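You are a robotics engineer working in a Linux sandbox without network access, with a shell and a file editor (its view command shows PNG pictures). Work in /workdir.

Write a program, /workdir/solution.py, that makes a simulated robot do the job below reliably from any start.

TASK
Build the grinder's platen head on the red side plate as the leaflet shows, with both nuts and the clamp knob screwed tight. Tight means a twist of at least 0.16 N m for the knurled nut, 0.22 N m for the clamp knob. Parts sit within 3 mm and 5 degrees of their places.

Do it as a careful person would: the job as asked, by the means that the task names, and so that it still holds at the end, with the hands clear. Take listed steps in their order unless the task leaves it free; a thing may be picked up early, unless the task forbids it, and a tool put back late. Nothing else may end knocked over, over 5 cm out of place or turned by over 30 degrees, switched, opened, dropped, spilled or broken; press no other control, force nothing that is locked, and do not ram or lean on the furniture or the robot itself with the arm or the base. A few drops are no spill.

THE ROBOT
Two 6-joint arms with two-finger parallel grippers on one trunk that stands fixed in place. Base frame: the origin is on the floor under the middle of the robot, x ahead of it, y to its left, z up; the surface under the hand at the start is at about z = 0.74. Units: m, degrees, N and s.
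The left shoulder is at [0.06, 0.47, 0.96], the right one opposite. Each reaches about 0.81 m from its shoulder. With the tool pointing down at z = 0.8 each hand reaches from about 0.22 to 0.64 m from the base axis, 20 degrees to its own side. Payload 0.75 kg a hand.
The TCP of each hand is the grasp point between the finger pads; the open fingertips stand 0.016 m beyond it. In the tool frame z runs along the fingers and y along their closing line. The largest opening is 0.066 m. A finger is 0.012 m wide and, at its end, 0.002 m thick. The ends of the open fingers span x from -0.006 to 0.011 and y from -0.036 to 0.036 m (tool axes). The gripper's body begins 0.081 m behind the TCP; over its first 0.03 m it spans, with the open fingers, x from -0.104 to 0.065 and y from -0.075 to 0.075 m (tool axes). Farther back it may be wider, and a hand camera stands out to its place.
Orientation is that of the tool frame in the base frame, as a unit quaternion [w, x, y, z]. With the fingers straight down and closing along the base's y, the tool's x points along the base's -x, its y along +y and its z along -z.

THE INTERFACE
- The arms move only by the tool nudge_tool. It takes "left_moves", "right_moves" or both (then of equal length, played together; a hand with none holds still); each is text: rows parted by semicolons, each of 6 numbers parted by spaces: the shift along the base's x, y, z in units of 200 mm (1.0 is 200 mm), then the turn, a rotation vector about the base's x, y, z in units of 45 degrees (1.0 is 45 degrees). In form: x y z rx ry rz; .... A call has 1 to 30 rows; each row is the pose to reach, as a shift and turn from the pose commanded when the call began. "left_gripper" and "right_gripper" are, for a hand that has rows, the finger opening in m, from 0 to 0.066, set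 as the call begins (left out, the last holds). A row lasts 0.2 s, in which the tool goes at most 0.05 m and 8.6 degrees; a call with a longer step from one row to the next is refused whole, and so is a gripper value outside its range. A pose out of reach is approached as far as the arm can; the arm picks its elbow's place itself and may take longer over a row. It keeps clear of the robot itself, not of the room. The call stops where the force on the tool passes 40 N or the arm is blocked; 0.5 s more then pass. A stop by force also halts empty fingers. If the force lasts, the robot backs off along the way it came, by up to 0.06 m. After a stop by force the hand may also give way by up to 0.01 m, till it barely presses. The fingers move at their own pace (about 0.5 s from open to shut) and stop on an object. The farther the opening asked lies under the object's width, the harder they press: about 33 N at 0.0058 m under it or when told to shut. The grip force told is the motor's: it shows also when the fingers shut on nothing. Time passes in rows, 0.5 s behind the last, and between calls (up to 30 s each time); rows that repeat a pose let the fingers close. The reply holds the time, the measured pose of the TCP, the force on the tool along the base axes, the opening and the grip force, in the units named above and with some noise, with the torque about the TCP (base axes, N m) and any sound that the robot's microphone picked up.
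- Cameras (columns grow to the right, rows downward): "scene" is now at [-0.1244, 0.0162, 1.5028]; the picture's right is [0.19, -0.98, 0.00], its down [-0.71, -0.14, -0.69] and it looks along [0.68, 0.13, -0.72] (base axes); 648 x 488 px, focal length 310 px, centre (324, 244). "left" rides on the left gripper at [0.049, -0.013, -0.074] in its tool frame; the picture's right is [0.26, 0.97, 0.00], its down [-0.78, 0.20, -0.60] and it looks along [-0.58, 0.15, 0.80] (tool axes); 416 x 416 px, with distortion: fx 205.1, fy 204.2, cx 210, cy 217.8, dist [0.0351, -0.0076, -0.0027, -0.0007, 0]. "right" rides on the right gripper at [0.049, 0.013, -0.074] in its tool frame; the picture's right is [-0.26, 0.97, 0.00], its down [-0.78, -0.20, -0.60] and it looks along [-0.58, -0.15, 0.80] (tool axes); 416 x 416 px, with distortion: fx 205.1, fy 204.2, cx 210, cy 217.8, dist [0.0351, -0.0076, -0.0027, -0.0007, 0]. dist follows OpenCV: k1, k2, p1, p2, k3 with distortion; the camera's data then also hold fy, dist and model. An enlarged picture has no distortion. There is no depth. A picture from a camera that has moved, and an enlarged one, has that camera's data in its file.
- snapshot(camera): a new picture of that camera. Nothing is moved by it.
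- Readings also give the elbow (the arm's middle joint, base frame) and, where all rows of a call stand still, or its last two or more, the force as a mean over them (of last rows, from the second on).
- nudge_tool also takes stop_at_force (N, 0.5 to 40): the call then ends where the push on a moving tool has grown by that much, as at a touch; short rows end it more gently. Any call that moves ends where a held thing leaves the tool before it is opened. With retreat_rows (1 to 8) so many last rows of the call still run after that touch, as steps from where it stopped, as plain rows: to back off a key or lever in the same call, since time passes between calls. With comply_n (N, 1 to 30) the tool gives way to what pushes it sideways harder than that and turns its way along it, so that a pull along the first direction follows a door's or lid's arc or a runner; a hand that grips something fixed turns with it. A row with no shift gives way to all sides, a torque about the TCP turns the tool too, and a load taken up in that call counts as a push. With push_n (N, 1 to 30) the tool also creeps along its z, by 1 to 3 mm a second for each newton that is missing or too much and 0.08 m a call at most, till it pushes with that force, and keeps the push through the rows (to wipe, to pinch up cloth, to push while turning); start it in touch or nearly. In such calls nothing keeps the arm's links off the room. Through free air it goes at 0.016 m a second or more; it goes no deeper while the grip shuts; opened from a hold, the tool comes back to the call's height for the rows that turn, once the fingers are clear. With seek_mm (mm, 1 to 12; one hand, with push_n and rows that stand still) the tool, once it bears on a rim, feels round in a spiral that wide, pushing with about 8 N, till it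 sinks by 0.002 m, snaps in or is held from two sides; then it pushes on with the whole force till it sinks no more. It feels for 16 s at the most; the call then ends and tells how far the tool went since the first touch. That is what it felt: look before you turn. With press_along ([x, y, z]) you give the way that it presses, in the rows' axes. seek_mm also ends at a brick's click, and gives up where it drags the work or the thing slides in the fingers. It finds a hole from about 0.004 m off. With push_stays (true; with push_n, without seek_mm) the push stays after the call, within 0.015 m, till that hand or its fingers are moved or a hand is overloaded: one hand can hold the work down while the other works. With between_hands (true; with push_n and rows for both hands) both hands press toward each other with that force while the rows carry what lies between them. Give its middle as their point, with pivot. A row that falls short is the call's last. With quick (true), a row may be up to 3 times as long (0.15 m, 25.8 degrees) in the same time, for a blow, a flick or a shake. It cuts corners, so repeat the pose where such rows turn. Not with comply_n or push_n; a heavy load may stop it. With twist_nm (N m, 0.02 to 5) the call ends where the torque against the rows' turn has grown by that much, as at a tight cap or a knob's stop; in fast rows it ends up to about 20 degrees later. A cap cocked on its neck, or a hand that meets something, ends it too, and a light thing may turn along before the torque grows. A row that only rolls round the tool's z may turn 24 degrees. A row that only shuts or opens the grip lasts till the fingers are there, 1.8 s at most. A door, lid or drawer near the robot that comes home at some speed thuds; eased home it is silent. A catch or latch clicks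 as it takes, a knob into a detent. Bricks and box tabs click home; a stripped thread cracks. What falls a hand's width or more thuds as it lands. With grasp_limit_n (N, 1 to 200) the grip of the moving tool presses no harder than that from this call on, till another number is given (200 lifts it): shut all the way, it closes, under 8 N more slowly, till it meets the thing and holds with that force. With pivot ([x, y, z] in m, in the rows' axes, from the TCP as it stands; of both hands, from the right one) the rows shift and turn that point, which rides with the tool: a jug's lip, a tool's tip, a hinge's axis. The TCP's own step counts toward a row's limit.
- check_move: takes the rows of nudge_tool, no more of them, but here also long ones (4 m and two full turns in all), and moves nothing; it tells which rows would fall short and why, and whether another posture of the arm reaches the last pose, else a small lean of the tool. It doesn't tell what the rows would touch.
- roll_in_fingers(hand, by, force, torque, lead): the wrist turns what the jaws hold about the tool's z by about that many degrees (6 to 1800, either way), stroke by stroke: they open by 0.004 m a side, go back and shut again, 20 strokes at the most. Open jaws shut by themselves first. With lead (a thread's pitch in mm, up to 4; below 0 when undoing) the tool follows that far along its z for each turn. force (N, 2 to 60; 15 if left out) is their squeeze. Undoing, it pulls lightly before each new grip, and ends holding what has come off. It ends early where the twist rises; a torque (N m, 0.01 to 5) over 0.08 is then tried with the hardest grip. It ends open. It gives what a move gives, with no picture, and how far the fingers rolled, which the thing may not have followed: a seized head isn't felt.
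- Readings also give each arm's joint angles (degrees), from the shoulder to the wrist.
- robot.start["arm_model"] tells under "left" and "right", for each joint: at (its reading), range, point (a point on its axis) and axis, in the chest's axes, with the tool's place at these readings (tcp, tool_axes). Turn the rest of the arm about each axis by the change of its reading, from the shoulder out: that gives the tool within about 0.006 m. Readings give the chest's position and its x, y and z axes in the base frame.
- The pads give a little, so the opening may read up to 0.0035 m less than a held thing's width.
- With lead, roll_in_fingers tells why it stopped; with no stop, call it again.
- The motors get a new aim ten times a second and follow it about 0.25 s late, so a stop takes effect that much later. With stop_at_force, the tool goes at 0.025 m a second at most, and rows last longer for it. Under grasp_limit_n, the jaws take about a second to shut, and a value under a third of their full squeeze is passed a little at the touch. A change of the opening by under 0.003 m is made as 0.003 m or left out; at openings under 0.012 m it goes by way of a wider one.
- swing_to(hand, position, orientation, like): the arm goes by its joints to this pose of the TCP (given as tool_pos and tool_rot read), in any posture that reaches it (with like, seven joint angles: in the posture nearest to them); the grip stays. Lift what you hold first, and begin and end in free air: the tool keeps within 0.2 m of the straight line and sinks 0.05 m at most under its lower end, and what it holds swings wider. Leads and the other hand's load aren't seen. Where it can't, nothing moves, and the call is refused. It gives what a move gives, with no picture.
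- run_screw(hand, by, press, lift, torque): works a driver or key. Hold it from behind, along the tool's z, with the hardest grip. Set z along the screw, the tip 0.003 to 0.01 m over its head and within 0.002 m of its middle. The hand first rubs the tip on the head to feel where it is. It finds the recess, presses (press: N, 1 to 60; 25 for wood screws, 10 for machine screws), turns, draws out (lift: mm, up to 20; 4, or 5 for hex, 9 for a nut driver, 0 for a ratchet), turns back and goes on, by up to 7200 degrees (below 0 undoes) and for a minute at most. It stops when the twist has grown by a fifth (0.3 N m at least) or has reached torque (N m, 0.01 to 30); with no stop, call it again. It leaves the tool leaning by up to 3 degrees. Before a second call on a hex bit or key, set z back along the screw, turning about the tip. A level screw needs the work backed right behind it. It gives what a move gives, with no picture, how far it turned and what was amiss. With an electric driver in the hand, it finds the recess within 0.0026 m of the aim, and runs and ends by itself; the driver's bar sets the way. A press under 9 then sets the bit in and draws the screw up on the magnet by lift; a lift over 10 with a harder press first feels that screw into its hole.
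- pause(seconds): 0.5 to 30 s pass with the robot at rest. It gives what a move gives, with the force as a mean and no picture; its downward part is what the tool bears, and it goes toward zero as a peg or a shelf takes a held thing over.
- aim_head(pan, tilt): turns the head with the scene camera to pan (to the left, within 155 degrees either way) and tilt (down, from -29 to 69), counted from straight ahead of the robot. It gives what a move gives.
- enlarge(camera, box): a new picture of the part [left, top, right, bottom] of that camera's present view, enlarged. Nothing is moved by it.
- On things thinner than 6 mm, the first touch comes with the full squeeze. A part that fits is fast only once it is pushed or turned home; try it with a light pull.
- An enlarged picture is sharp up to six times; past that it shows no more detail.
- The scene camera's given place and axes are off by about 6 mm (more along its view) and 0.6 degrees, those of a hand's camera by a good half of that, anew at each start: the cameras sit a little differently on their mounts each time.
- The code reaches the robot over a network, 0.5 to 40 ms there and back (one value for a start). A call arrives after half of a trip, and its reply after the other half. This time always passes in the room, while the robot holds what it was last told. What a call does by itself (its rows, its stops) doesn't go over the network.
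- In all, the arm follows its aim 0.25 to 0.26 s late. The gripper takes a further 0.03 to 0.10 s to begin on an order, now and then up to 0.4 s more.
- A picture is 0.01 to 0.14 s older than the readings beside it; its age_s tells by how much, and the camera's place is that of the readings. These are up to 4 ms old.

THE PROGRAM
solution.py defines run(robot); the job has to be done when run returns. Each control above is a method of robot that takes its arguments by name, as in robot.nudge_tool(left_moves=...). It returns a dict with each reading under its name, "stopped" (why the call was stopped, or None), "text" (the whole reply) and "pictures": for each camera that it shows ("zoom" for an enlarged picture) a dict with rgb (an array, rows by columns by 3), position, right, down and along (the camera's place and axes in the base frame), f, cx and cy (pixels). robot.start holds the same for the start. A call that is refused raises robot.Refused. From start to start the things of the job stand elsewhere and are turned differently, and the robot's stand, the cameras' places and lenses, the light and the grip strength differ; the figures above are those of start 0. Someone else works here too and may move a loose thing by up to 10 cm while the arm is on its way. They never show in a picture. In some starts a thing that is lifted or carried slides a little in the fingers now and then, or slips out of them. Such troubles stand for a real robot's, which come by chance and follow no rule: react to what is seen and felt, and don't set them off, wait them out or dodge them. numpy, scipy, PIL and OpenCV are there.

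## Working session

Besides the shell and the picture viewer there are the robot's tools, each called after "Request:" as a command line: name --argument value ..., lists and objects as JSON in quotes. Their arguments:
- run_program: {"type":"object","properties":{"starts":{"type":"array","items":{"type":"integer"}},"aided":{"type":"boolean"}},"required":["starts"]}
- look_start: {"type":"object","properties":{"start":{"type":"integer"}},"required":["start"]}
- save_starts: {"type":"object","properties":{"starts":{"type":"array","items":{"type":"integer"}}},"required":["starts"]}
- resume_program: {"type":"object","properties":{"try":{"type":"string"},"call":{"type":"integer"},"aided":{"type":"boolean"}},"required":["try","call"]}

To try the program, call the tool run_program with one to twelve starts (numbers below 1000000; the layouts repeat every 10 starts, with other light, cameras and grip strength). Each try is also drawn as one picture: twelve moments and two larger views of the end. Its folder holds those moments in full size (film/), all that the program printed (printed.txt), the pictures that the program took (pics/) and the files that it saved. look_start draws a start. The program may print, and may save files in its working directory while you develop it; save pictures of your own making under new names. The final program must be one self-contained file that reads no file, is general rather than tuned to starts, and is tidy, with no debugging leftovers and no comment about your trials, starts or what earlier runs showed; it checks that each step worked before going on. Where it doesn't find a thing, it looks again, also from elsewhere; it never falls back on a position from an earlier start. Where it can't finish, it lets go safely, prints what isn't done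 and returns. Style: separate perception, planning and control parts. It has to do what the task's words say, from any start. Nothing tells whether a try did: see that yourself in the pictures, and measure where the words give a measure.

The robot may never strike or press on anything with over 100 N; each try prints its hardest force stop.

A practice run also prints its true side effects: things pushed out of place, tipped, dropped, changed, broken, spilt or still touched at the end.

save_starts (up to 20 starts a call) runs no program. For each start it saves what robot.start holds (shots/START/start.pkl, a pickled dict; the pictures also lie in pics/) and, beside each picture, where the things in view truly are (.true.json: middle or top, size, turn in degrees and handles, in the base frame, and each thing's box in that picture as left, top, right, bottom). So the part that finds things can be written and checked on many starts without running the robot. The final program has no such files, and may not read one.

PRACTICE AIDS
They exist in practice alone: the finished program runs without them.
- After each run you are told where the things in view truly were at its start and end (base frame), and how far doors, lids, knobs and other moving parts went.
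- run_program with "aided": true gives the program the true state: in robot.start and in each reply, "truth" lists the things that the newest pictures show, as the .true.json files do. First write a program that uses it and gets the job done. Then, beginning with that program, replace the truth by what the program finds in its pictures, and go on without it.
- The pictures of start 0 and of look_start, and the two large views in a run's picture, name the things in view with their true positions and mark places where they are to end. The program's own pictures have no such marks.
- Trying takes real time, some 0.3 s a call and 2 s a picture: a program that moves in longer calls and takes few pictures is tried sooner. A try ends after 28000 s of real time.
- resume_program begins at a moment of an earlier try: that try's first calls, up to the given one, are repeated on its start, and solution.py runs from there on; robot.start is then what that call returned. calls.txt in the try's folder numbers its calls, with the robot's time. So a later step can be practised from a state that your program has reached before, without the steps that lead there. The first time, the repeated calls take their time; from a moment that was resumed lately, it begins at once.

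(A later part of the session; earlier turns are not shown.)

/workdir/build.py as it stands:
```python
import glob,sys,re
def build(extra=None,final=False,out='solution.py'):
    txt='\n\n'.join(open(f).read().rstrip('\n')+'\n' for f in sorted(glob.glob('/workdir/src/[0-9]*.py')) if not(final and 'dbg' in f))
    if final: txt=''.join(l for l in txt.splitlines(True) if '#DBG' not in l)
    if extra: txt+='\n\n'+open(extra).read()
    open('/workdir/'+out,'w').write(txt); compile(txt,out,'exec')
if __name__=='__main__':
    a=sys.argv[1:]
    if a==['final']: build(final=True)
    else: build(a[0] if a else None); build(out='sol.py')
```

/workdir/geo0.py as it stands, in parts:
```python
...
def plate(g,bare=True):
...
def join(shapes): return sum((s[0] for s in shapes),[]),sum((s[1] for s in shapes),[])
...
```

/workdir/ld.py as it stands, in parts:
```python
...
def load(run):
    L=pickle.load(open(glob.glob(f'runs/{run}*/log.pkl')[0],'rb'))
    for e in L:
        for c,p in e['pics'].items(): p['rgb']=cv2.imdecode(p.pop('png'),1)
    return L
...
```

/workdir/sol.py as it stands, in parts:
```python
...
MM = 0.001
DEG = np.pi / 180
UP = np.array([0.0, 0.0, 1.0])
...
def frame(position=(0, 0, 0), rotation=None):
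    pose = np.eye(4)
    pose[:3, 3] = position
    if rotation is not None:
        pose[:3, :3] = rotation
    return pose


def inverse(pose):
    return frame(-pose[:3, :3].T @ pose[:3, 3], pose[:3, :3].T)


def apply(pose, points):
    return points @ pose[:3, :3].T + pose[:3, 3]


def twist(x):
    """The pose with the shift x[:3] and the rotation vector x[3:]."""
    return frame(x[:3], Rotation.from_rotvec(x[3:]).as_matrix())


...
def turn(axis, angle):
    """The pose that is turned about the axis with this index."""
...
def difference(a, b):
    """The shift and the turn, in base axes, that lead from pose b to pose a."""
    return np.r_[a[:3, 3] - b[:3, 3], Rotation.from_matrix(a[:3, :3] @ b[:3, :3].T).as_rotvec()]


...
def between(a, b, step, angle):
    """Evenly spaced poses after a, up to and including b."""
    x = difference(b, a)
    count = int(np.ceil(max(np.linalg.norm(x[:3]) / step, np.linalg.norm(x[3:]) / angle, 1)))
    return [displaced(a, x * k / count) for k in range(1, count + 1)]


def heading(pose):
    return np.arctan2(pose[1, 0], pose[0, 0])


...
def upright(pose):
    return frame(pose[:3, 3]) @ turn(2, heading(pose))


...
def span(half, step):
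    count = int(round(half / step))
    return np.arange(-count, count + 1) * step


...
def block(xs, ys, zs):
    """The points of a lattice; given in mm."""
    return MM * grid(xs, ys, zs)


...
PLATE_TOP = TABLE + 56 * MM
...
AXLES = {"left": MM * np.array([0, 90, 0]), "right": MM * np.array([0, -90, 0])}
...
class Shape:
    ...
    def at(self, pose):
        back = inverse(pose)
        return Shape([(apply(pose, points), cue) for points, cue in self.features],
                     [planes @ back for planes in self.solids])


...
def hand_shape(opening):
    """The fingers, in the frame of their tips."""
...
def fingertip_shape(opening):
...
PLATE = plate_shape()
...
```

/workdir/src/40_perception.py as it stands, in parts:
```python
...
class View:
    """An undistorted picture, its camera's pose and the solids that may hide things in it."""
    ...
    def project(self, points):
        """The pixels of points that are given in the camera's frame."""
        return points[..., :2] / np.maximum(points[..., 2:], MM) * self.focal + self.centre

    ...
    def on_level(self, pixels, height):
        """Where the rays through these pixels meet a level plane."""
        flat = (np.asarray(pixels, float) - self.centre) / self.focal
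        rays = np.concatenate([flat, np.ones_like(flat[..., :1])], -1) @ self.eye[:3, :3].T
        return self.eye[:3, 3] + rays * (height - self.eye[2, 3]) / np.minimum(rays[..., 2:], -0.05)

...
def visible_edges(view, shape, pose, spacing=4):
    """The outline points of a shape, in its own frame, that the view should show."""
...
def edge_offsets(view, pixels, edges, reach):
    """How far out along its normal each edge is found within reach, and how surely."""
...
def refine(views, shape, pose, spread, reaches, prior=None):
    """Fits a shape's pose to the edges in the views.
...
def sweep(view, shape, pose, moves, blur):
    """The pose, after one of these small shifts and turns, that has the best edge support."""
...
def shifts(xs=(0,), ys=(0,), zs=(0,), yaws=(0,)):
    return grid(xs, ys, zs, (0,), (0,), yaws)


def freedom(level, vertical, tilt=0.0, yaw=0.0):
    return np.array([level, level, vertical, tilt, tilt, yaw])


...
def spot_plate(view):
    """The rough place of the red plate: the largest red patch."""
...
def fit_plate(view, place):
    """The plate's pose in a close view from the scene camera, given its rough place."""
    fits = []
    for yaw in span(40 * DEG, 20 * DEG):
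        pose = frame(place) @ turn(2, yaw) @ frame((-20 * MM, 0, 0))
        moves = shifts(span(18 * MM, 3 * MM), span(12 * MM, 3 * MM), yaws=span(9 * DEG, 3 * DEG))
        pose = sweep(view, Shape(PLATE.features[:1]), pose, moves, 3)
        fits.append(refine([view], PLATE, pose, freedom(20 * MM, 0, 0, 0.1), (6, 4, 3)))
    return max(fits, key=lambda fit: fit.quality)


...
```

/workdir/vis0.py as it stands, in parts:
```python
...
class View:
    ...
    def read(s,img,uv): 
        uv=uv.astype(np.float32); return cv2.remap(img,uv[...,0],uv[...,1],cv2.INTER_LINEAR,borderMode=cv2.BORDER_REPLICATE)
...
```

```bash
cd /workdir; cat > src/30_arm_model.py <<'E'
# ======================================================================================
# Arm model
# ======================================================================================

UPPER_ARM = np.array([0.05955, 0, 0.3])
FOREARM = 0.3
WRIST_TO_TCP = 0.1997
TCP_TO_TIPS = frame((1.8 * MM, 0, 16 * MM))
ELBOW_STRAIGHT = np.arctan2(UPPER_ARM[0], UPPER_ARM[2])
LINKS = np.array([[0, 0, 0], [0, 0, 0], UPPER_ARM, [0, 0, 0.2], [0, 0, 0.1], [0, 0, 0.1047]])
LINK_MASSES = np.array([0, 0.8, 0.32, 0.41, 0.12, 0.75])
LINK_CENTRES = np.array([[0, 0, 0], [0.01, 0, 0.21], [0, 0, 0.105],
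                         [0, 0, 0.05], [0, 0, 0.045], [-0.012, 0, 0]])
JOINT_AXES = (2, 1, 1, 2, 1, 2)


class Kinematics:
    """An arm as drawn: six joint angles give the pose of its TCP."""

    def __init__(self, side):
        sign = -1 if side == "left" else 1
        self.shoulder = np.array([0.06, -0.47 * sign, 0.96])
        self.signs = np.array([sign, 1, 1, sign, 1, sign])

    def links(self, joints):
        pose, poses = frame(self.shoulder), []
        for link, axis, angle in zip(LINKS, JOINT_AXES, joints * self.signs):
            pose = pose @ frame(link) @ turn(axis, angle)
            poses.append(pose)
        return poses

    def tool(self, joints):
        return self.links(joints)[-1] @ frame((0, 0, WRIST_TO_TCP - LINKS[5, 2]))

    def joints(self, tool):
        """The elbow-up angles for a pose; beyond reach, those of the stretched arm."""
        wrist = tool[:3, 3] - WRIST_TO_TCP * tool[:3, 2] - self.shoulder
        upper = np.linalg.norm(UPPER_ARM)
        bend = np.arccos(np.clip(
            (wrist @ wrist - upper ** 2 - FOREARM ** 2) / (2 * upper * FOREARM), -1, 1))
        swing = np.arctan2(wrist[1], wrist[0])
        lift = (np.arctan2(np.hypot(*wrist[:2]), wrist[2]) - ELBOW_STRAIGHT
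                - np.arctan2(FOREARM * np.sin(bend), upper + FOREARM * np.cos(bend)))
        elbow = bend + ELBOW_STRAIGHT
        rest = (turn(2, swing) @ turn(1, lift + elbow)).T[:3, :3] @ tool[:3, :3]
        return self.signs * [swing, lift, elbow, np.arctan2(rest[1, 2], rest[0, 2]),
                             np.arccos(np.clip(rest[2, 2], -1, 1)),
                             np.arctan2(rest[2, 1], -rest[2, 0])]

    def axes(self, links):
        return np.array([link[:3, axis] for link, axis in zip(links, JOINT_AXES)]) * self.signs[:, None]

    def jacobian(self, joints):
        links = self.links(joints)
        axes, origins = self.axes(links), np.array([link[:3, 3] for link in links])
        return np.c_[np.cross(axes, self.tool(joints)[:3, 3] - origins), axes].T

    def weight_torques(self, joints):
        links = self.links(joints)
        centres = np.array([apply(link, centre) for link, centre in zip(links, LINK_CENTRES)])
        levers = [LINK_MASSES[k:] @ (centres[k:] - links[k][:3, 3]) for k in range(6)]
        return (self.axes(links) * np.cross(levers, -9.81 * UP)).sum(1)


class Calibration:
    """Where an arm's camera and fingertips truly are, learned from sightings of the plate.

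    The unknowns are the joints' zero errors, their give under the arm's weight, a shift
    of the shoulder and the camera's error on its mount.
    """
    SPREAD = np.r_[[2 * DEG] * 6, np.array([0.001, 0.1, 0.1, 0.3, 0.5, 0.001]) * DEG,
                   [8 * MM] * 3, [1.5 * MM] * 3, [0.4 * DEG] * 3]
    SCATTER = np.diag(np.r_[[0.8 * MM] * 3, [0.2 * DEG] * 3] ** 2)

    def __init__(self, kinematics, mount):
        self.kinematics = kinematics
        self.mount = mount
        self.errors = np.zeros(len(self.SPREAD))
        self.sightings = []

    @property
    def tips_in_camera(self):
        return inverse(self.mount) @ TCP_TO_TIPS

    def camera(self, joints, errors=None, torques=None):
        errors = self.errors if errors is None else errors
        torques = self.kinematics.weight_torques(joints) if torques is None else torques
        tool = self.kinematics.tool(joints + errors[:6] + errors[6:12] * torques)
        return frame(errors[12:15]) @ tool @ self.mount @ twist(errors[15:])

    def joints(self, tips):
        """The joint readings at which the fingertips have this pose."""
        errors = self.errors
        true = self.kinematics.joints(
            frame(-errors[12:15]) @ tips @ inverse(self.mount @ twist(errors[15:]) @ self.tips_in_camera))
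        return true - errors[:6] - errors[6:12] * self.kinematics.weight_torques(true - errors[:6])

    def learn(self, joints, seen, plate, information):
        """Takes in that the camera saw the plate at the pose seen, in the camera's frame."""
        covariance = np.linalg.inv(information + np.eye(6)) + self.SCATTER
        self.sightings.append((joints, self.kinematics.weight_torques(joints), seen,
                               np.linalg.cholesky(np.linalg.inv(covariance)).T))

        def misfit(errors):
            return np.concatenate([errors / self.SPREAD] + [
                weight @ difference(self.camera(angles, errors, torques) @ sight, plate)
                for angles, torques, sight, weight in self.sightings])

        for _ in range(3 if len(self.sightings) < 8 else 1):
            now = misfit(self.errors)
            slopes = np.stack([misfit(self.errors + nudge) - now
                               for nudge in np.diag(self.SPREAD * 1e-3)], 1) * 1e3
            self.errors = self.errors - self.SPREAD * np.linalg.lstsq(slopes, now, rcond=None)[0]
E
cat > src/60_control.py <<'E'
# ======================================================================================
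# Control
# ======================================================================================

WIDEST = 0.066
SAG = np.array([0, 0.14, 0.16, 0.8, 0.8, 0]) * DEG          # per N m of the arm's weight
STICTION = np.array([0.2, 0.82, 0.55, 0.05, 0.15, 0.2]) * DEG


def reading_pose(reply, side):
    w, x, y, z = reply[side + "_tool_rot"]
    return frame(reply[side + "_tool_pos"], Rotation.from_quat([x, y, z, w]).as_matrix())


class Camera:
    """Takes enlarged pictures of places in the room."""

    def __init__(self, robot, name):
        self.robot, self.name = robot, name
        self.lens = View(robot.start["pictures"][name])

    def photo(self, eye, points=None):
        """A view that holds the points, or the whole picture, for a camera that is at eye."""
        size = self.lens.size.astype(float)
        box = np.r_[0, 0, size]
        if points is not None:
            pixels = np.clip(self.lens.project(apply(inverse(eye), points)), 0, size)
            half = size / 2 * np.clip((np.ptp(pixels, axis=0) / size).max(), 1 / 6, 1)
            middle = np.clip((pixels.min(0) + pixels.max(0)) / 2, half, size - half)
            box = np.clip(np.r_[middle - half, middle + half], 0, np.r_[size, size])
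        return View(self.robot.enlarge(camera=self.name, box=box.round(1).tolist())["pictures"]["zoom"])


class Arm:
    """Moves a hand's fingertips to true poses, allowing for sag and friction in the joints."""

    def __init__(self, robot, side):
        self.robot, self.side = robot, side
        self.kinematics = Kinematics(side)
        self.camera = Camera(robot, side)
        tool = reading_pose(robot.start, side)
        self.calibration = Calibration(self.kinematics, inverse(tool) @ self.camera.lens.eye)
        self.local = np.eye(4)      # a correction that holds near the last sighting
        self.lags = np.array([-STICTION, STICTION])     # behind the aim, going down and up
        self.take(robot.start)
        self.aim = self.joints - SAG * self.kinematics.weight_torques(self.joints)

    def take(self, reply):
        """Takes in the readings. The tool's pose is told more finely than the joint angles."""
        rough = np.delete(reply[self.side + "_joint angles"], 2) * DEG
        weights = np.array([10.0] * 3 + [0.75] * 3)
        slopes = self.kinematics.jacobian(rough) * weights[:, None]
        miss = difference(reading_pose(reply, self.side), self.kinematics.tool(rough)) * weights
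        self.joints = rough + np.linalg.solve(slopes.T @ slopes + np.eye(6), slopes.T @ miss)
        self.opening = reply[self.side + "_opening"]
        self.reply = reply

    @property
    def eye(self):
        return self.local @ self.calibration.camera(self.joints)

    @property
    def tips(self):
        return self.eye @ self.calibration.tips_in_camera

    def joints_for(self, tips):
        return self.calibration.joints(inverse(self.local) @ tips)

    def lag(self):
        return self.aim - self.joints + SAG * self.kinematics.weight_torques(self.joints)

    def send(self, aims, **options):
        """Plays the joint aims as rows; returns why the robot stopped, if it did."""
        path, last = [], self.aim
        for aim in aims:
            step = difference(self.kinematics.tool(aim), self.kinematics.tool(last))
            count = int(max(np.linalg.norm(step[:3]) / 0.045, np.linalg.norm(step[3:]) / (8 * DEG))) + 1
            path += [last + (aim - last) * k / count for k in range(1, count + 1)]
            last = aim
        for k in range(0, len(path), 30):
            origin = self.kinematics.tool(self.aim)
            rows = [difference(self.kinematics.tool(aim), origin) / np.repeat([0.2, 45 * DEG], 3)
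                    for aim in path[k:k + 30]]
            moves = "; ".join(" ".join("%.6f" % value for value in row) for row in rows)
            self.take(self.robot.nudge_tool(**{self.side + "_moves": moves}, **options))
            self.aim = path[k:k + 30][-1]
            if self.reply["stopped"]:
                self.aim = self.aim - self.lag()
                return self.reply["stopped"]
        return None

    def follow(self, poses, free=True, **options):
        """Moves the fingertips through the poses, one a row; free if nothing is touched."""
        start, last, aims = self.joints, self.joints, []
        lag, ways = np.clip(self.lag(), *self.lags), np.zeros(6, int)
        for pose in poses:
            target = self.joints_for(pose)
            moving = np.abs(target - last) > 0.02 * DEG
            ways = np.where(moving, np.sign(target - last), ways).astype(int)
            lag = np.where(moving, np.where(ways > 0, self.lags[1], self.lags[0]), lag)
            last = np.where(moving, target, last)
            aims.append(last + lag - SAG * self.kinematics.weight_torques(target))
        stopped = self.send(aims + aims[-1:], **options)
        note("follow", side=self.side, start=start, q=self.joints, target=last, aim=self.aim, lag=self.lag(), ways=ways, lags=self.lags.copy(), n=len(poses), free=free, err=difference(self.tips, poses[-1]), stopped=stopped, reply=self.reply, opt=options)  #DBG
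        if free and not stopped:
            for joint in np.flatnonzero(ways * (self.joints - start) > 0.03 * DEG):
                way = int(ways[joint] > 0)
                surprise = self.lag()[joint] - self.lags[way, joint]
                self.lags[way, joint] += surprise
                self.lags[1 - way, joint] += surprise / 2
        return stopped

    def settle(self, pose, tolerance=0.5 * MM):
        """Works off what is left of the way to a pose in free air."""
        for _ in range(4):
            miss = difference(pose, self.tips)
            if np.linalg.norm(miss[:3]) < tolerance and np.linalg.norm(miss[3:]) < 0.5 * DEG:
                return
            self.follow(between(self.tips, pose, 8 * MM, 3 * DEG))

    def grip(self, opening, rows=4, **options):
        return self.send([self.aim] * rows, **{self.side + "_gripper": float(opening)}, **options)

    def photo(self, points=None, screens=()):
        view = self.camera.photo(self.eye, points)
        note("photo", side=self.side, told=view.eye, q=self.joints)  #DBG
        view.eye = self.eye
        view.screens = hand_shape(self.opening).at(self.tips).solids + list(screens)
        return view
E
cat > src/90_dbg.py <<'E'
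LOG = []
T0 = time.time()
def note(what, **kw):
    if 'reply' in kw: kw['reply'] = {k: v for k, v in kw['reply'].items() if k not in ('pictures', 'arm_model')}
    LOG.append(dict(kw, what=what, call=CALLS[0]))
CALLS = [0]
TRUTH = {}
def say(*a):
    with np.printoptions(suppress=True, precision=1, linewidth=200, floatmode='fixed'):
        s = ' '.join([str(CALLS[0])] + [('%.2f' % x if isinstance(x, float) else str(x)) for x in a])
    open('log.txt', 'a').write(s + '\n')
def show(v, items, txt=''):
    im = v.rgb[..., ::-1].copy()
    for shape, pose in items:
        e = visible_edges(v, shape, pose)
        if len(e.points) == 0: continue
        px = v.pixels(apply(pose, e.points)); o, w = edge_offsets(v, px, e, 2)
        for u, g in zip(px, (abs(o) < 1.2) & (w > .2)):
            cv2.circle(im, tuple(int(a) for a in np.round(u * 8)), 5, (0, 255, 0) if g else (255, 0, 255), -1, cv2.LINE_AA, 3)
    cv2.putText(im, '%d %s' % (CALLS[0], txt), (2, 14), 0, 0.5, (0, 255, 255), 1)
    cv2.imwrite('v%04d_%s.jpg' % (CALLS[0], txt.split(' ')[0]), im, [1, 88])
class Spy:
    def __init__(s, r): s._r = r; s.start = r.start; s.Refused = r.Refused
    def __getattr__(s, n):
        f = getattr(s._r, n)
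        def g(**kw):
            r = f(**kw); CALLS[0] += 1
            if 'truth' in r: TRUTH['now'] = r['truth']; note('truth', truth=r['truth'])
            if r.get('stopped'): say('STOPPED', r['stopped'])
            t = r.get('text', '')
            for l in t.splitlines():
                if any(k in l.lower() for k in ('sound', 'hear', 'thud', 'click', 'crack', 'short', 'reach')): say('TEXT', l[:200])
            return r
        return g
def save(): pickle.dump(LOG, open('log.pkl', 'wb'))
E
python3 - <<'E'
s=open('/workdir/src/40_perception.py').read()
s=s.replace("fits.append(refine([view], PLATE, pose, freedom(20 * MM, 0, 0, 0.1), (6, 4, 3)))","fits.append(refine([view], PLATE, pose, freedom(20 * MM, 8 * MM, 0.6 * DEG, 0.1),\n                           (10, 8, 6, 4, 3, 2)))")
s+='''

def fit_fingertips(view, opening):
    """The fingertips' true pose in a view whose camera is given in the frame of the tips."""
    shape, near = fingertip_shape(opening), span(9 * MM, 1.5 * MM)
    start = sweep(view, shape, np.eye(4), shifts(near, near, near), 3)
    return refine([view], shape, start, freedom(5 * MM, 5 * MM), (8, 5, 3, 2))


def fit_fixture(views, shape, pose, slack):
    """The apparent pose of the plate and what is on it, seen by a camera off by about slack."""
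    view, start = views[0], pose
    blur = 1.0
    if slack > 3 * MM:
        near = span(slack, slack / 9)
        blur = max(1.5, 0.07 * slack * view.focal / np.linalg.norm(pose[:3, 3] - view.eye[:3, 3]))
        start = sweep(view, shape, pose, shifts(near, near, span(slack / 2, slack / 4),
                                                span(3 * slack, 1.5 * slack)), blur)
    spread = freedom(slack, slack, 2 * slack, 2 * slack)
    reaches = (3 * blur + 3, 2 * blur + 3, blur + 3, 3, 2, 2)
    return refine(views, shape, start, spread, reaches, pose)
'''
open('/workdir/src/40_perception.py','w').write(s)
E
cat > x1.py <<'E'
def hand_pose(position, azimuth, tilt):
    return frame(position) @ turn(2, azimuth) @ turn(1, np.pi - tilt)
def run(robot):
    try: main(Spy(robot))
    finally: save()
def main(robot):
    arms={s:Arm(robot,s) for s in('left','right')}
    def park(a):
        sg=1 if a.side=='left' else -1
        a.follow(between(a.tips,hand_pose((0.28,0.55*sg,1.02),0,0),.04,7*DEG))
    for a in arms.values(): park(a)
    robot.aim_head(pan=0,tilt=46)
    cam=Camera(robot,'scene'); v=cam.photo(None); p=next(spot_plate(v))
    v=cam.photo(v.eye,p+block((-90,90),(-150,150),(0,90))); f=fit_plate(v,p); show(v,[(PLATE,f.pose)],'plate')
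    P=upright(f.pose); P[:3,3]=v.on_level(v.pixels(f.pose[:3,3]),PLATE_TOP); say('plate',P[:3,3]*1000,heading(P)/DEG,f.quality)
    for a in arms.values():
        c=a.calibration; tgt=apply(P,AXLES[a.side]*0.6); az0=np.arctan2(*(tgt-a.kinematics.shoulder)[1::-1])
        for k,(daz,tilt,back,z) in enumerate([(0,0,.12,.98),(45,0,.09,.95),(-45,0,.09,.95),(0,25,.11,.93),(0,-8,.2,.93),(80,0,.08,.93),(-70,0,.08,.93),(0,12,.05,.91),(20,0,.07,.91),(0,0,.22,.86)]):
            az=az0+daz*DEG; pos=tgt-back*(0.6*np.array([np.cos(az0),np.sin(az0),0])+0.4*np.array([np.cos(az),np.sin(az),0])); pos[2]=z
            G=hand_pose(pos,az,tilt*DEG); a.follow(between(a.tips,G,.03,6*DEG)); e0=difference(a.tips,G); a.settle(G); e1=difference(a.tips,G)
            if k==0:
                a.grip(.045); v=a.photo(apply(a.tips,block((-15,15),(-35,35),(-15,5)))); v.eye=inverse(c.tips_in_camera); v.screens=[]
                f=fit_fingertips(v,a.opening); show(v,[(fingertip_shape(a.opening),f.pose)],'tips'); say('tips',f.pose[:3,3]*1000,f.quality)
                c.mount=frame(-f.pose[:3,3])@c.mount; a.grip(.066)
            v=a.photo(); f=fit_fixture([v],PLATE,P,[.045,.02,.02,.015][k] if k<4 else .008); show(v,[(PLATE,f.pose)],'fix')
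            seen=inverse(v.eye)@f.pose; d=difference(P@inverse(seen)@c.tips_in_camera,a.tips)
            if f.quality>.6: c.learn(a.joints,seen,P,f.information)
            d2=difference(P@inverse(seen)@c.tips_in_camera,a.tips)
            say(a.side,k,'move',e0[:3]*1000,e1[:3]*1000,'q',f.quality,'pre',d[:3]*1000,d[3:]/DEG,'post',d2[:3]*1000,d2[3:]/DEG)
        say(c.errors[:12]/DEG,c.errors[12:18]*1000,c.errors[18:]/DEG)
        G=a.tips; G[2,3]=1.0; a.follow(between(a.tips,G,.04,.1)); park(a)
E
python3 build.py x1.py; python3 - <<'E'
from sol import *
import pickle
r=pickle.load(open('shots/0/start.pkl','rb'))
for s in('left','right'):
    k=Kinematics(s); q=np.delete(r[s+'_joint angles'],2)*DEG; print(difference(k.tool(q),reading_pose(r,s)).round(4))
    q=np.array([.3,.5,1,.4,.8,-1]); print(k.joints(k.tool(q)),k.weight_torques(q))
E
```

```text
[-0.0003 -0.      0.0004 -0.0005  0.0004 -0.0015]
[ 0.3  0.5  1.   0.4  0.8 -1. ] [ 0.          8.46315652  4.52635961 -0.28476267  0.59786517 -0.03279532]
[-0.     -0.0001 -0.     -0.0009  0.0011  0.0012]
[ 0.3  0.5  1.   0.4  0.8 -1. ] [ 0.          8.46315652  4.52635961 -0.28476267  0.59786517 -0.03279532]
```

Request:
run_program --starts '[0,13]' --aided true

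```text
start 0: the program ran to its end; ended at 153 s after 124 calls; force stops 0; side effects: none; picture: runs/010_start0/film.png
truly, at the start (base frame, m): short spacer middle [0.409, 0.233, 0.763], turned -96.0 degrees; sealed bearing middle [0.422, 0.357, 0.762], turned -96.0 degrees; distance sleeve middle [0.452, -0.095, 0.775], turned -93.0 degrees; rubber tyred wheel middle [0.382, -0.292, 0.764], turned -77.0 degrees; sealed bearing middle [0.484, 0.35, 0.762], turned -96.0 degrees; thrust washer middle [0.546, 0.344, 0.759], turned -96.0 degrees; short spacer middle [0.471, 0.227, 0.763], turned -96.0 degrees; sealed bearing middle [0.416, 0.295, 0.762], turned -96.0 degrees; distance sleeve middle [0.449, -0.157, 0.775], turned -93.0 degrees; blue idler wheel middle [0.639, -0.301, 0.764], turned -71.0 degrees; sealed bearing middle [0.478, 0.289, 0.762], turned -96.0 degrees; thrust washer middle [0.539, 0.282, 0.759], turned -96.0 degrees; flat platen middle [0.652, -0.174, 0.772], turned -96.0 degrees; knurled nut middle [0.391, -0.092, 0.764], turned -93.0 degrees; knurled nut middle [0.387, -0.154, 0.764], turned -93.0 degrees; clamp knob middle [0.533, 0.221, 0.795], turned -96.0 degrees
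truly, at the end (base frame, m): short spacer middle [0.409, 0.233, 0.763], turned -96.0 degrees; sealed bearing middle [0.422, 0.357, 0.762], turned -96.0 degrees; distance sleeve middle [0.452, -0.095, 0.775], turned -93.0 degrees; rubber tyred wheel middle [0.382, -0.292, 0.764], turned -77.0 degrees; sealed bearing middle [0.484, 0.35, 0.762], turned -96.0 degrees; thrust washer middle [0.546, 0.344, 0.759], turned -96.0 degrees; short spacer middle [0.471, 0.227, 0.763], turned -96.0 degrees; sealed bearing middle [0.416, 0.295, 0.762], turned -96.0 degrees; distance sleeve middle [0.449, -0.157, 0.775], turned -93.0 degrees; blue idler wheel middle [0.639, -0.301, 0.764], turned -71.0 degrees; sealed bearing middle [0.478, 0.289, 0.762], turned -96.0 degrees; thrust washer middle [0.539, 0.282, 0.759], turned -96.0 degrees; flat platen middle [0.652, -0.174, 0.772], turned -96.0 degrees; knurled nut middle [0.391, -0.092, 0.764], turned -93.0 degrees; knurled nut middle [0.387, -0.154, 0.764], turned -93.0 degrees; clamp knob middle [0.533, 0.221, 0.795], turned -96.0 degrees

start 13: the program crashed; ended at 140 s after 111 calls; force stops 9, the hardest at 48 N; side effects: none; picture: runs/010_start13/film.png
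truly, at the start (base frame, m): short spacer middle [0.437, 0.353, 0.763], turned -126.0 degrees; sealed bearing middle [0.51, 0.454, 0.762], turned -126.0 degrees; distance sleeve middle [0.532, -0.072, 0.775], turned -118.0 degrees; rubber tyred wheel middle [0.414, -0.253, 0.764], turned -57.0 degrees; sealed bearing middle [0.56, 0.417, 0.762], turned -126.0 degrees; thrust washer middle [0.61, 0.381, 0.759], turned -126.0 degrees; short spacer middle [0.487, 0.317, 0.763], turned -126.0 degrees; sealed bearing middle [0.474, 0.404, 0.762], turned -126.0 degrees; distance sleeve middle [0.504, -0.127, 0.775], turned -118.0 degrees; blue idler wheel middle [0.658, -0.241, 0.764], turned -77.0 degrees; sealed bearing middle [0.524, 0.367, 0.762], turned -126.0 degrees; thrust washer middle [0.574, 0.331, 0.759], turned -126.0 degrees; flat platen middle [0.628, -0.129, 0.772], turned -97.0 degrees; knurled nut middle [0.478, -0.044, 0.764], turned -118.0 degrees; knurled nut middle [0.449, -0.098, 0.764], turned -118.0 degrees; clamp knob middle [0.538, 0.281, 0.795], turned -126.0 degrees
truly, at the end (base frame, m): short spacer middle [0.437, 0.353, 0.763], turned -126.0 degrees; sealed bearing middle [0.51, 0.454, 0.762], turned -126.0 degrees; distance sleeve middle [0.561, -0.083, 0.775], turned -107.0 degrees; rubber tyred wheel middle [0.414, -0.253, 0.764], turned -57.0 degrees; sealed bearing middle [0.56, 0.417, 0.762], turned -126.0 degrees; thrust washer middle [0.61, 0.381, 0.759], turned -126.0 degrees; short spacer middle [0.487, 0.317, 0.763], turned -126.0 degrees; sealed bearing middle [0.474, 0.404, 0.762], turned -126.0 degrees; blue idler wheel middle [0.658, -0.241, 0.764], turned -77.0 degrees; sealed bearing middle [0.524, 0.367, 0.762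], turned -126.0 degrees; thrust washer middle [0.574, 0.331, 0.759], turned -126.0 degrees; flat platen middle [0.628, -0.129, 0.772], turned -97.0 degrees; knurled nut middle [0.502, -0.065, 0.764], turned -107.0 degrees; knurled nut middle [0.484, -0.123, 0.765], turned -135.0 degrees; clamp knob middle [0.538, 0.281, 0.795], turned -126.0 degrees; sleeve board middle [0.524, -0.103, 0.754], turned -107.0 degrees
Traceback (most recent call last):
  File "solution.py", line 856, in run
    try: main(Spy(robot))
         ~~~~^^^^^^^^^^^^
  File "solution.py", line 872, in main
    G=hand_pose(pos,az,tilt*DEG); a.follow(between(a.tips,G,.03,6*DEG)); e0=difference(a.tips,G); a.settle(G); e1=difference(a.tips,G)
                                                                                                  ~~~~~~~~^^^
  File "solution.py", line 803, in settle
    self.follow(between(self.tips, pose, 8 * MM, 3 * DEG))
    ~~~~~~~~~~~^^^^^^^^^^^^^^^^^^^^^^^^^^^^^^^^^^^^^^^^^^^
  File "solution.py", line 787, in follow
    stopped = self.send(aims + aims[-1:], **options)
  File "solution.py", line 769, in send
    self.take(self.robot.nudge_tool(**{self.side + "_moves": moves}, **options))
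              ~~~~~~~~~~~~~~~~~~~~~^^^^^^^^^^^^^^^^^^^^^^^^^^^^^^^^^^^^^^^^^^^^
  File "solution.py", line 842, in g
    r = f(**kw); CALLS[0] += 1
Refused: row 1 steps farther than a row can; nothing moved
```

```bash
cd /workdir; cat runs/010_start0/log.txt; cut -c1-230 runs/010_start13/log.txt
```

```text
5 plate [486.9 -10.2 796.0] 0.04 0.97
11 tips [0.0 0.0 0.0] 0.00
13 left 0 move [-0.7  1.4 -2.7] [0.3 0.0 0.3] q 0.96 pre [ -8.4 -19.7   6.9] [-1.7 -1.8 -2.0] post [-0.5 -0.1 -0.4] [ 0.0 -0.2  0.0]
19 left 1 move [1.0 2.0 0.0] [ 0.2 -1.0  0.1] q 0.89 pre [ 3.1 -2.4 -0.8] [ 0.3 -0.0 -0.0] post [ 0.8 -0.9  0.0] [0.2 0.1 0.0]
25 left 2 move [ 0.7 -0.6 -0.5] [-0.6 -0.1  0.3] q 0.98 pre [-1.9  4.6 -0.8] [-0.4 -0.5  0.0] post [-1.0  1.4  0.0] [-0.2 -0.2  0.1]
28 left 3 move [ 2.6 -0.8  2.3] [ 0.3 -0.0 -0.1] q 0.93 pre [-3.8  3.3  1.0] [ 0.6 -0.4  0.6] post [-1.8  0.2  1.3] [ 0.4 -0.3  0.4]
34 left 4 move [-0.9  1.1 -2.2] [ 1.5 -0.6 -0.2] q 0.95 pre [-1.5 -1.2  0.1] [ 0.1 -0.2  0.2] post [-1.2 -0.7  0.0] [ 0.1 -0.2  0.2]
40 left 5 move [1.4 1.7 2.0] [ 0.0 -0.9  1.4] q 0.94 pre [-0.2  0.0 -0.5] [ 0.2 -0.1  0.1] post [-0.2 -0.1 -0.2] [ 0.1 -0.1  0.1]
46 left 6 move [-0.4 -1.1 -0.6] [ 0.1 -0.5 -1.3] q 0.96 pre [-0.6  0.4 -0.4] [ 0.0 -0.2  0.0] post [-0.4  0.1 -0.2] [ 0.0 -0.2  0.0]
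52 left 7 move [ 0.8 -1.9  1.2] [-1.3 -0.3 -0.3] q 0.95 pre [-0.4  0.3  0.7] [ 0.1 -0.1  0.1] post [-0.4  0.2  0.5] [ 0.1 -0.1  0.1]
58 left 8 move [0.4 1.8 0.1] [-0.9 -1.4  1.4] q 0.95 pre [ 0.5 -0.9  0.4] [0.1 0.1 0.1] post [ 0.4 -0.7  0.3] [0.1 0.1 0.1]
63 left 9 move [-1.6 -0.9  1.0] [0.2 0.3 0.3] q 0.93 pre [-0.2 -0.1 -0.1] [ 0.0 -0.0  0.1] post [-0.4 -0.1 -0.1] [ 0.0 -0.1  0.1]
63 [ 0.1 -0.4  0.2  0.1 -2.6 -1.7  0.0  0.0  0.0  0.0  0.3  0.0] [-10.3 -10.0   3.2  -2.8  -0.5  -1.5] [-0.0 -0.1  0.2]
71 tips [0.0 0.0 0.0] 0.00
73 right 0 move [-1.1 -1.4 -2.5] [-0.0  0.4 -0.1] q 0.97 pre [ -2.2 -13.7   2.0] [-0.7  1.0 -2.6] post [-0.3  0.1  0.4] [-0.0  0.0 -0.1]
79 right 1 move [-1.7  0.5  1.3] [-0.3 -0.8 -2.9] q 0.98 pre [-0.4  2.2 -1.2] [0.1 0.0 0.1] post [ 0.1  0.4 -0.4] [0.0 0.0 0.1]
85 right 2 move [ 2.7 -0.5  1.2] [-1.1 -0.5 -2.5] q 0.91 pre [-0.5  1.1 -0.9] [-0.3  0.2 -0.1] post [ 0.0  0.7 -0.4] [-0.2  0.0 -0.1]
91 right 3 move [1.9 0.6 1.1] [ 0.5 -0.0 -0.8] q 0.94 pre [0.7 1.6 0.1] [0.4 0.1 0.2] post [ 0.2  0.1 -0.3] [0.2 0.1 0.1]
95 right 4 move [-2.7 -1.6 -1.7] [0.1 0.4 0.2] q 0.94 pre [-0.4 -1.5 -0.3] [ 0.2  0.1 -0.1] post [-0.4 -0.8 -0.1] [ 0.1  0.0 -0.0]
101 right 5 move [ 0.1 -0.8  0.7] [ 0.6 -0.2 -0.1] q 0.95 pre [ 0.5  0.7 -1.0] [ 0.0 -0.0  0.2] post [ 0.2  0.3 -0.5] [ 0.0 -0.0  0.1]
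107 right 6 move [-0.3 -0.8  0.6] [-0.7 -0.8  1.0] q 0.92 pre [-0.1 -0.4  0.2] [ 0.1  0.0 -0.0] post [ 0.0 -0.3  0.1] [ 0.1  0.0 -0.0]
113 right 7 move [-0.9 -0.7 -0.4] [-0.0 -1.0 -1.2] q 0.95 pre [0.7 0.5 0.5] [0.1 0.3 0.0] post [0.6 0.3 0.4] [0.1 0.2 0.0]
116 right 8 move [-0.6  0.8  0.4] [0.2 0.1 0.1] q 0.97 pre [-0.3 -0.3  0.2] [ 0.1  0.1 -0.0] post [-0.2 -0.2  0.2] [ 0.1  0.0 -0.0]
122 right 9 move [-0.2 -0.6 -0.0] [-1.0 -0.4 -0.8] q 0.96 pre [-1.7  0.1 -0.1] [ 0.2  0.1 -0.0] post [-1.0  0.1 -0.0] [ 0.2  0.2 -0.1]
122 [-0.2 -0.6  0.4  0.0  1.2  2.1  0.0  0.0 -0.0 -0.0 -0.3  0.0] [ 0.5 -7.3  0.0 -1.2 -0.2  0.8] [-0.2 -0.0  0.2]
5 plate [494.0  95.1 796.0] 0.34 0.98
12 tips [0.0 0.0 0.0] 0.00
14 left 0 move [ 1.1 -2.9 -2.5] [ 2.3 -2.5  1.6] q 0.98 pre [ 0.5 -8.5  3.3] [-2.1  0.9 -1.8] post [1.3 0.8 0.1] [-0.2  0.3 -0.2]
20 left 1 move [0.5 1.8 0.2] [-1.0  0.5  2.0] q 0.93 pre [4.4 1.2 0.0] [ 0.1  0.6 -0.2] post [1.5 0.3 0.3] [-0.0  0.4 -0.1]
26 left 2 move [ 0.1 -3.2  1.4] [-0.1  0.5 -0.4] q 0.96 pre [-0.6  2.5  0.5] [-0.2 -0.0 -0.1] post [-0.3  0.7  0.6] [-0.0 -0.0 -0.0]
29 left 3 move [1.3 0.2 1.7] [ 0.1 -0.3  0.1] q 0.95 pre [-1.4  0.4 -0.3] [ 0.3 -0.2  0.3] post [-0.9 -0.3  0.1] [ 0.2 -0.2  0.2]
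33 left 4 move [ 0.0  1.1 -2.6] [-0.1 -0.3  0.0] q 0.93 pre [-1.1 -0.4 -0.5] [-0.0 -0.2  0.0] post [-0.7 -0.2 -0.3] [ 0.0 -0.1  0.0]
39 left 5 move [ 0.6 -1.9  2.8] [-0.3 -1.6 -0.4] q 0.97 pre [0.6 0.0 0.4] [-0.0  0.1 -0.1] post [0.3 0.1 0.2] [-0.0  0.1 -0.0]
45 left 6 move [ 0.4  0.2 -1.3] [-0.4  0.3  0.6] q 0.98 pre [ 0.2 -0.3 -0.4] [-0.0 -0.0 -0.1] post [ 0.1 -0.2 -0.3] [-0.0 -0.0 -0.1]
51 left 7 move [-0.6 -0.3 -1.9] [ 0.4 -0.0 -0.2] q 0.95 pre [ 0.3  0.1 -0.5] [-0.1  0.0  0.0] post [ 0.2  0.1 -0.4] [-0.1  0.0  0.0]
57 left 8 move [1.0 1.5 1.2] [ 0.6 -0.6  0.8] q 0.92 pre [ 0.4 -0.5 -0.1] [0.0 0.1 0.1] post [ 0.3 -0.4 -0.0] [0.0 0.1 0.1]
63 left 9 move [ 2.0 -1.1  1.0] [ 1.1 -0.5 -0.4] q 0.90 pre [-1.7 -1.0  0.3] [0.0 0.0 0.2] post [-1.4 -0.7  0.4] [0.0 0.0 0.2]
63 [-1.0 -0.1  0.0  2.2 -0.2 -3.0  0.0  0.0 -0.0 -0.0  0.0 -0.0] [ 0.7 -5.8  1.3 -1.3 -0.1 -0.2] [-0.1 -0.2  0.1]
72 tips [0.0 0.0 0.0] 0.00
74 right 0 move [-1.8  2.9  0.1] [-2.7  1.7  4.9] q 0.88 pre [-1.0 -2.3  2.3] [-1.8 -2.3 -0.6] post [-1.2  0.5 -0.3] [-0.2 -0.3 -0.1]
80 right 1 move [-16.7 -14.7  -8.9] [-17.9 -22.4 -29.7] q 0.98 pre [-0.3 -4.1 -0.4] [-0.2 -0.3 -0.3] post [-0.5 -0.8  0.7] [-0.1 -0.1 -0.1]
86 right 2 move [-20.2 -32.0 -89.4] [-72.9 -95.4 -78.2] q 0.57 pre [ 5.6 11.1  7.2] [0.9 0.5 0.2] post [ 5.6 11.1  7.2] [0.9 0.5 0.2]
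87 STOPPED stopped in row 6 (right hand): the force on the tool passed its limit at 46 N (the readings are from after the stop); the commanded pose is now the measured one
87 TEXT right hand out of reach, approached as far as the arm can: row 5 (row 5: joint 2 at its end (1 is at the shoulder); short by 0.029 m and 2.0 degrees)
88 STOPPED stopped in row 3 (right hand): the force on the tool passed its limit at 46 N (the readings are from after the stop); the commanded pose is now the measured one
88 TEXT right hand out of reach, approached as far as the arm can: row 2 (row 2: joint 2 at its end (1 is at the shoulder); short by 0.02 m and 2.0 degrees)
89 STOPPED stopped in row 3 (right hand): the force on the tool passed its limit at 40 N (the readings are from after the stop); the commanded pose is now the measured one
89 TEXT right hand out of reach, approached as far as the arm can: row 2 (row 2: joint 2 at its end (1 is at the shoulder); short by 0.033 m and 4.0 degrees)
90 TEXT right hand out of reach, approached as far as the arm can: row 2 (row 2: joint 2 at its end (1 is at the shoulder); short by 0.041 m and 5.0 degrees)
91 STOPPED stopped in row 4 (right hand): the force on the tool passed its limit at 41 N (the readings are from after the stop); the commanded pose is now the measured one
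92 TEXT right hand out of reach, approached as far as the arm can: row 1 (row 1: joint 2 at its end (1 is at the shoulder); short by 0.011 m and 1.0 degrees)
94 right 3 move [ -34.9  -11.8 -179.4] [ -25.5   -6.1 -183.1] q 1.00 pre [ 1.0  2.5 -0.3] [-0.2 -0.0  0.2] post [ 0.5  0.4 -0.4] [0.0 0.1 0.1]
95 TEXT right hand out of reach, approached as far as the arm can: row 1 (row 1: joint 2 at its end (1 is at the shoulder); short by 0.018 m and 4.0 degrees)
96 STOPPED stopped in row 3 (right hand): the force on the tool passed its limit at 47 N (the readings are from after the stop); the commanded pose is now the measured one
97 STOPPED stopped in row 5 (right hand): the force on the tool passed its limit at 47 N (the readings are from after the stop); the commanded pose is now the measured one
97 TEXT right hand out of reach, approached as far as the arm can: row 4 (row 4: joint 2 at its end (1 is at the shoulder); short by 0.029 m and 8.0 degrees)
98 STOPPED stopped in row 4 (right hand): the force on the tool passed its limit at 40 N (the readings are from after the stop); the commanded pose is now the measured one
98 TEXT right hand out of reach, approached as far as the arm can: row 3 (row 3: joint 2 at its end (1 is at the shoulder); short by 0.006 m and 2.0 degrees)
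99 STOPPED stopped in row 4 (right hand): the force on the tool passed its limit at 42 N (the readings are from after the stop); the commanded pose is now the measured one
99 TEXT right hand out of reach, approached as far as the arm can: row 3 (row 3: joint 2 at its end (1 is at the shoulder); short by 0.008 m and 3.0 degrees)
100 right 4 move [  33.4   64.1 -183.4] [  35.6   23.3 -175.2] q 1.00 pre [ 3.2 -0.4 -0.2] [-0.0 -0.0  0.1] post [ 1.1 -0.8  0.3] [-0.3 -0.2  0.1]
101 TEXT right hand out of reach, approached as far as the arm can: row 4 (row 4: joint 2 at its end (1 is at the shoulder); short by 0.003 m and 7.0 degrees)
102 TEXT right hand out of reach, approached as far as the arm can: row 1 (row 1: joint 2 at its end (1 is at the shoulder); short by 0.023 m and 4.0 degrees)
103 TEXT right hand out of reach, approached as far as the arm can: row 1 (row 1: joint 2 at its end (1 is at the shoulder); short by 0.024 m and 7.0 degrees)
105 TEXT right hand out of reach, approached as far as the arm can: row 1 (row 1: joint 2 at its end (1 is at the shoulder); short by 0.025 m and 6.0 degrees)
107 TEXT right hand out of reach, approached as far as the arm can: row 1 (row 1: joint 2 at its end (1 is at the shoulder); short by 0.03 m and 5.0 degrees)
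109 right 5 move [ -59.0  -86.4 -174.7] [ -49.6 -112.8 -171.3] q 1.00 pre [ 1.3 -0.2 -0.1] [ 0.0 -0.0  0.0] post [ 0.5 -0.5  0.1] [ 0.0 -0.0  0.0]
110 STOPPED stopped in row 11 (right hand): the force on the tool passed its limit at 48 N (the readings are from after the stop); the commanded pose is now the measured one
```

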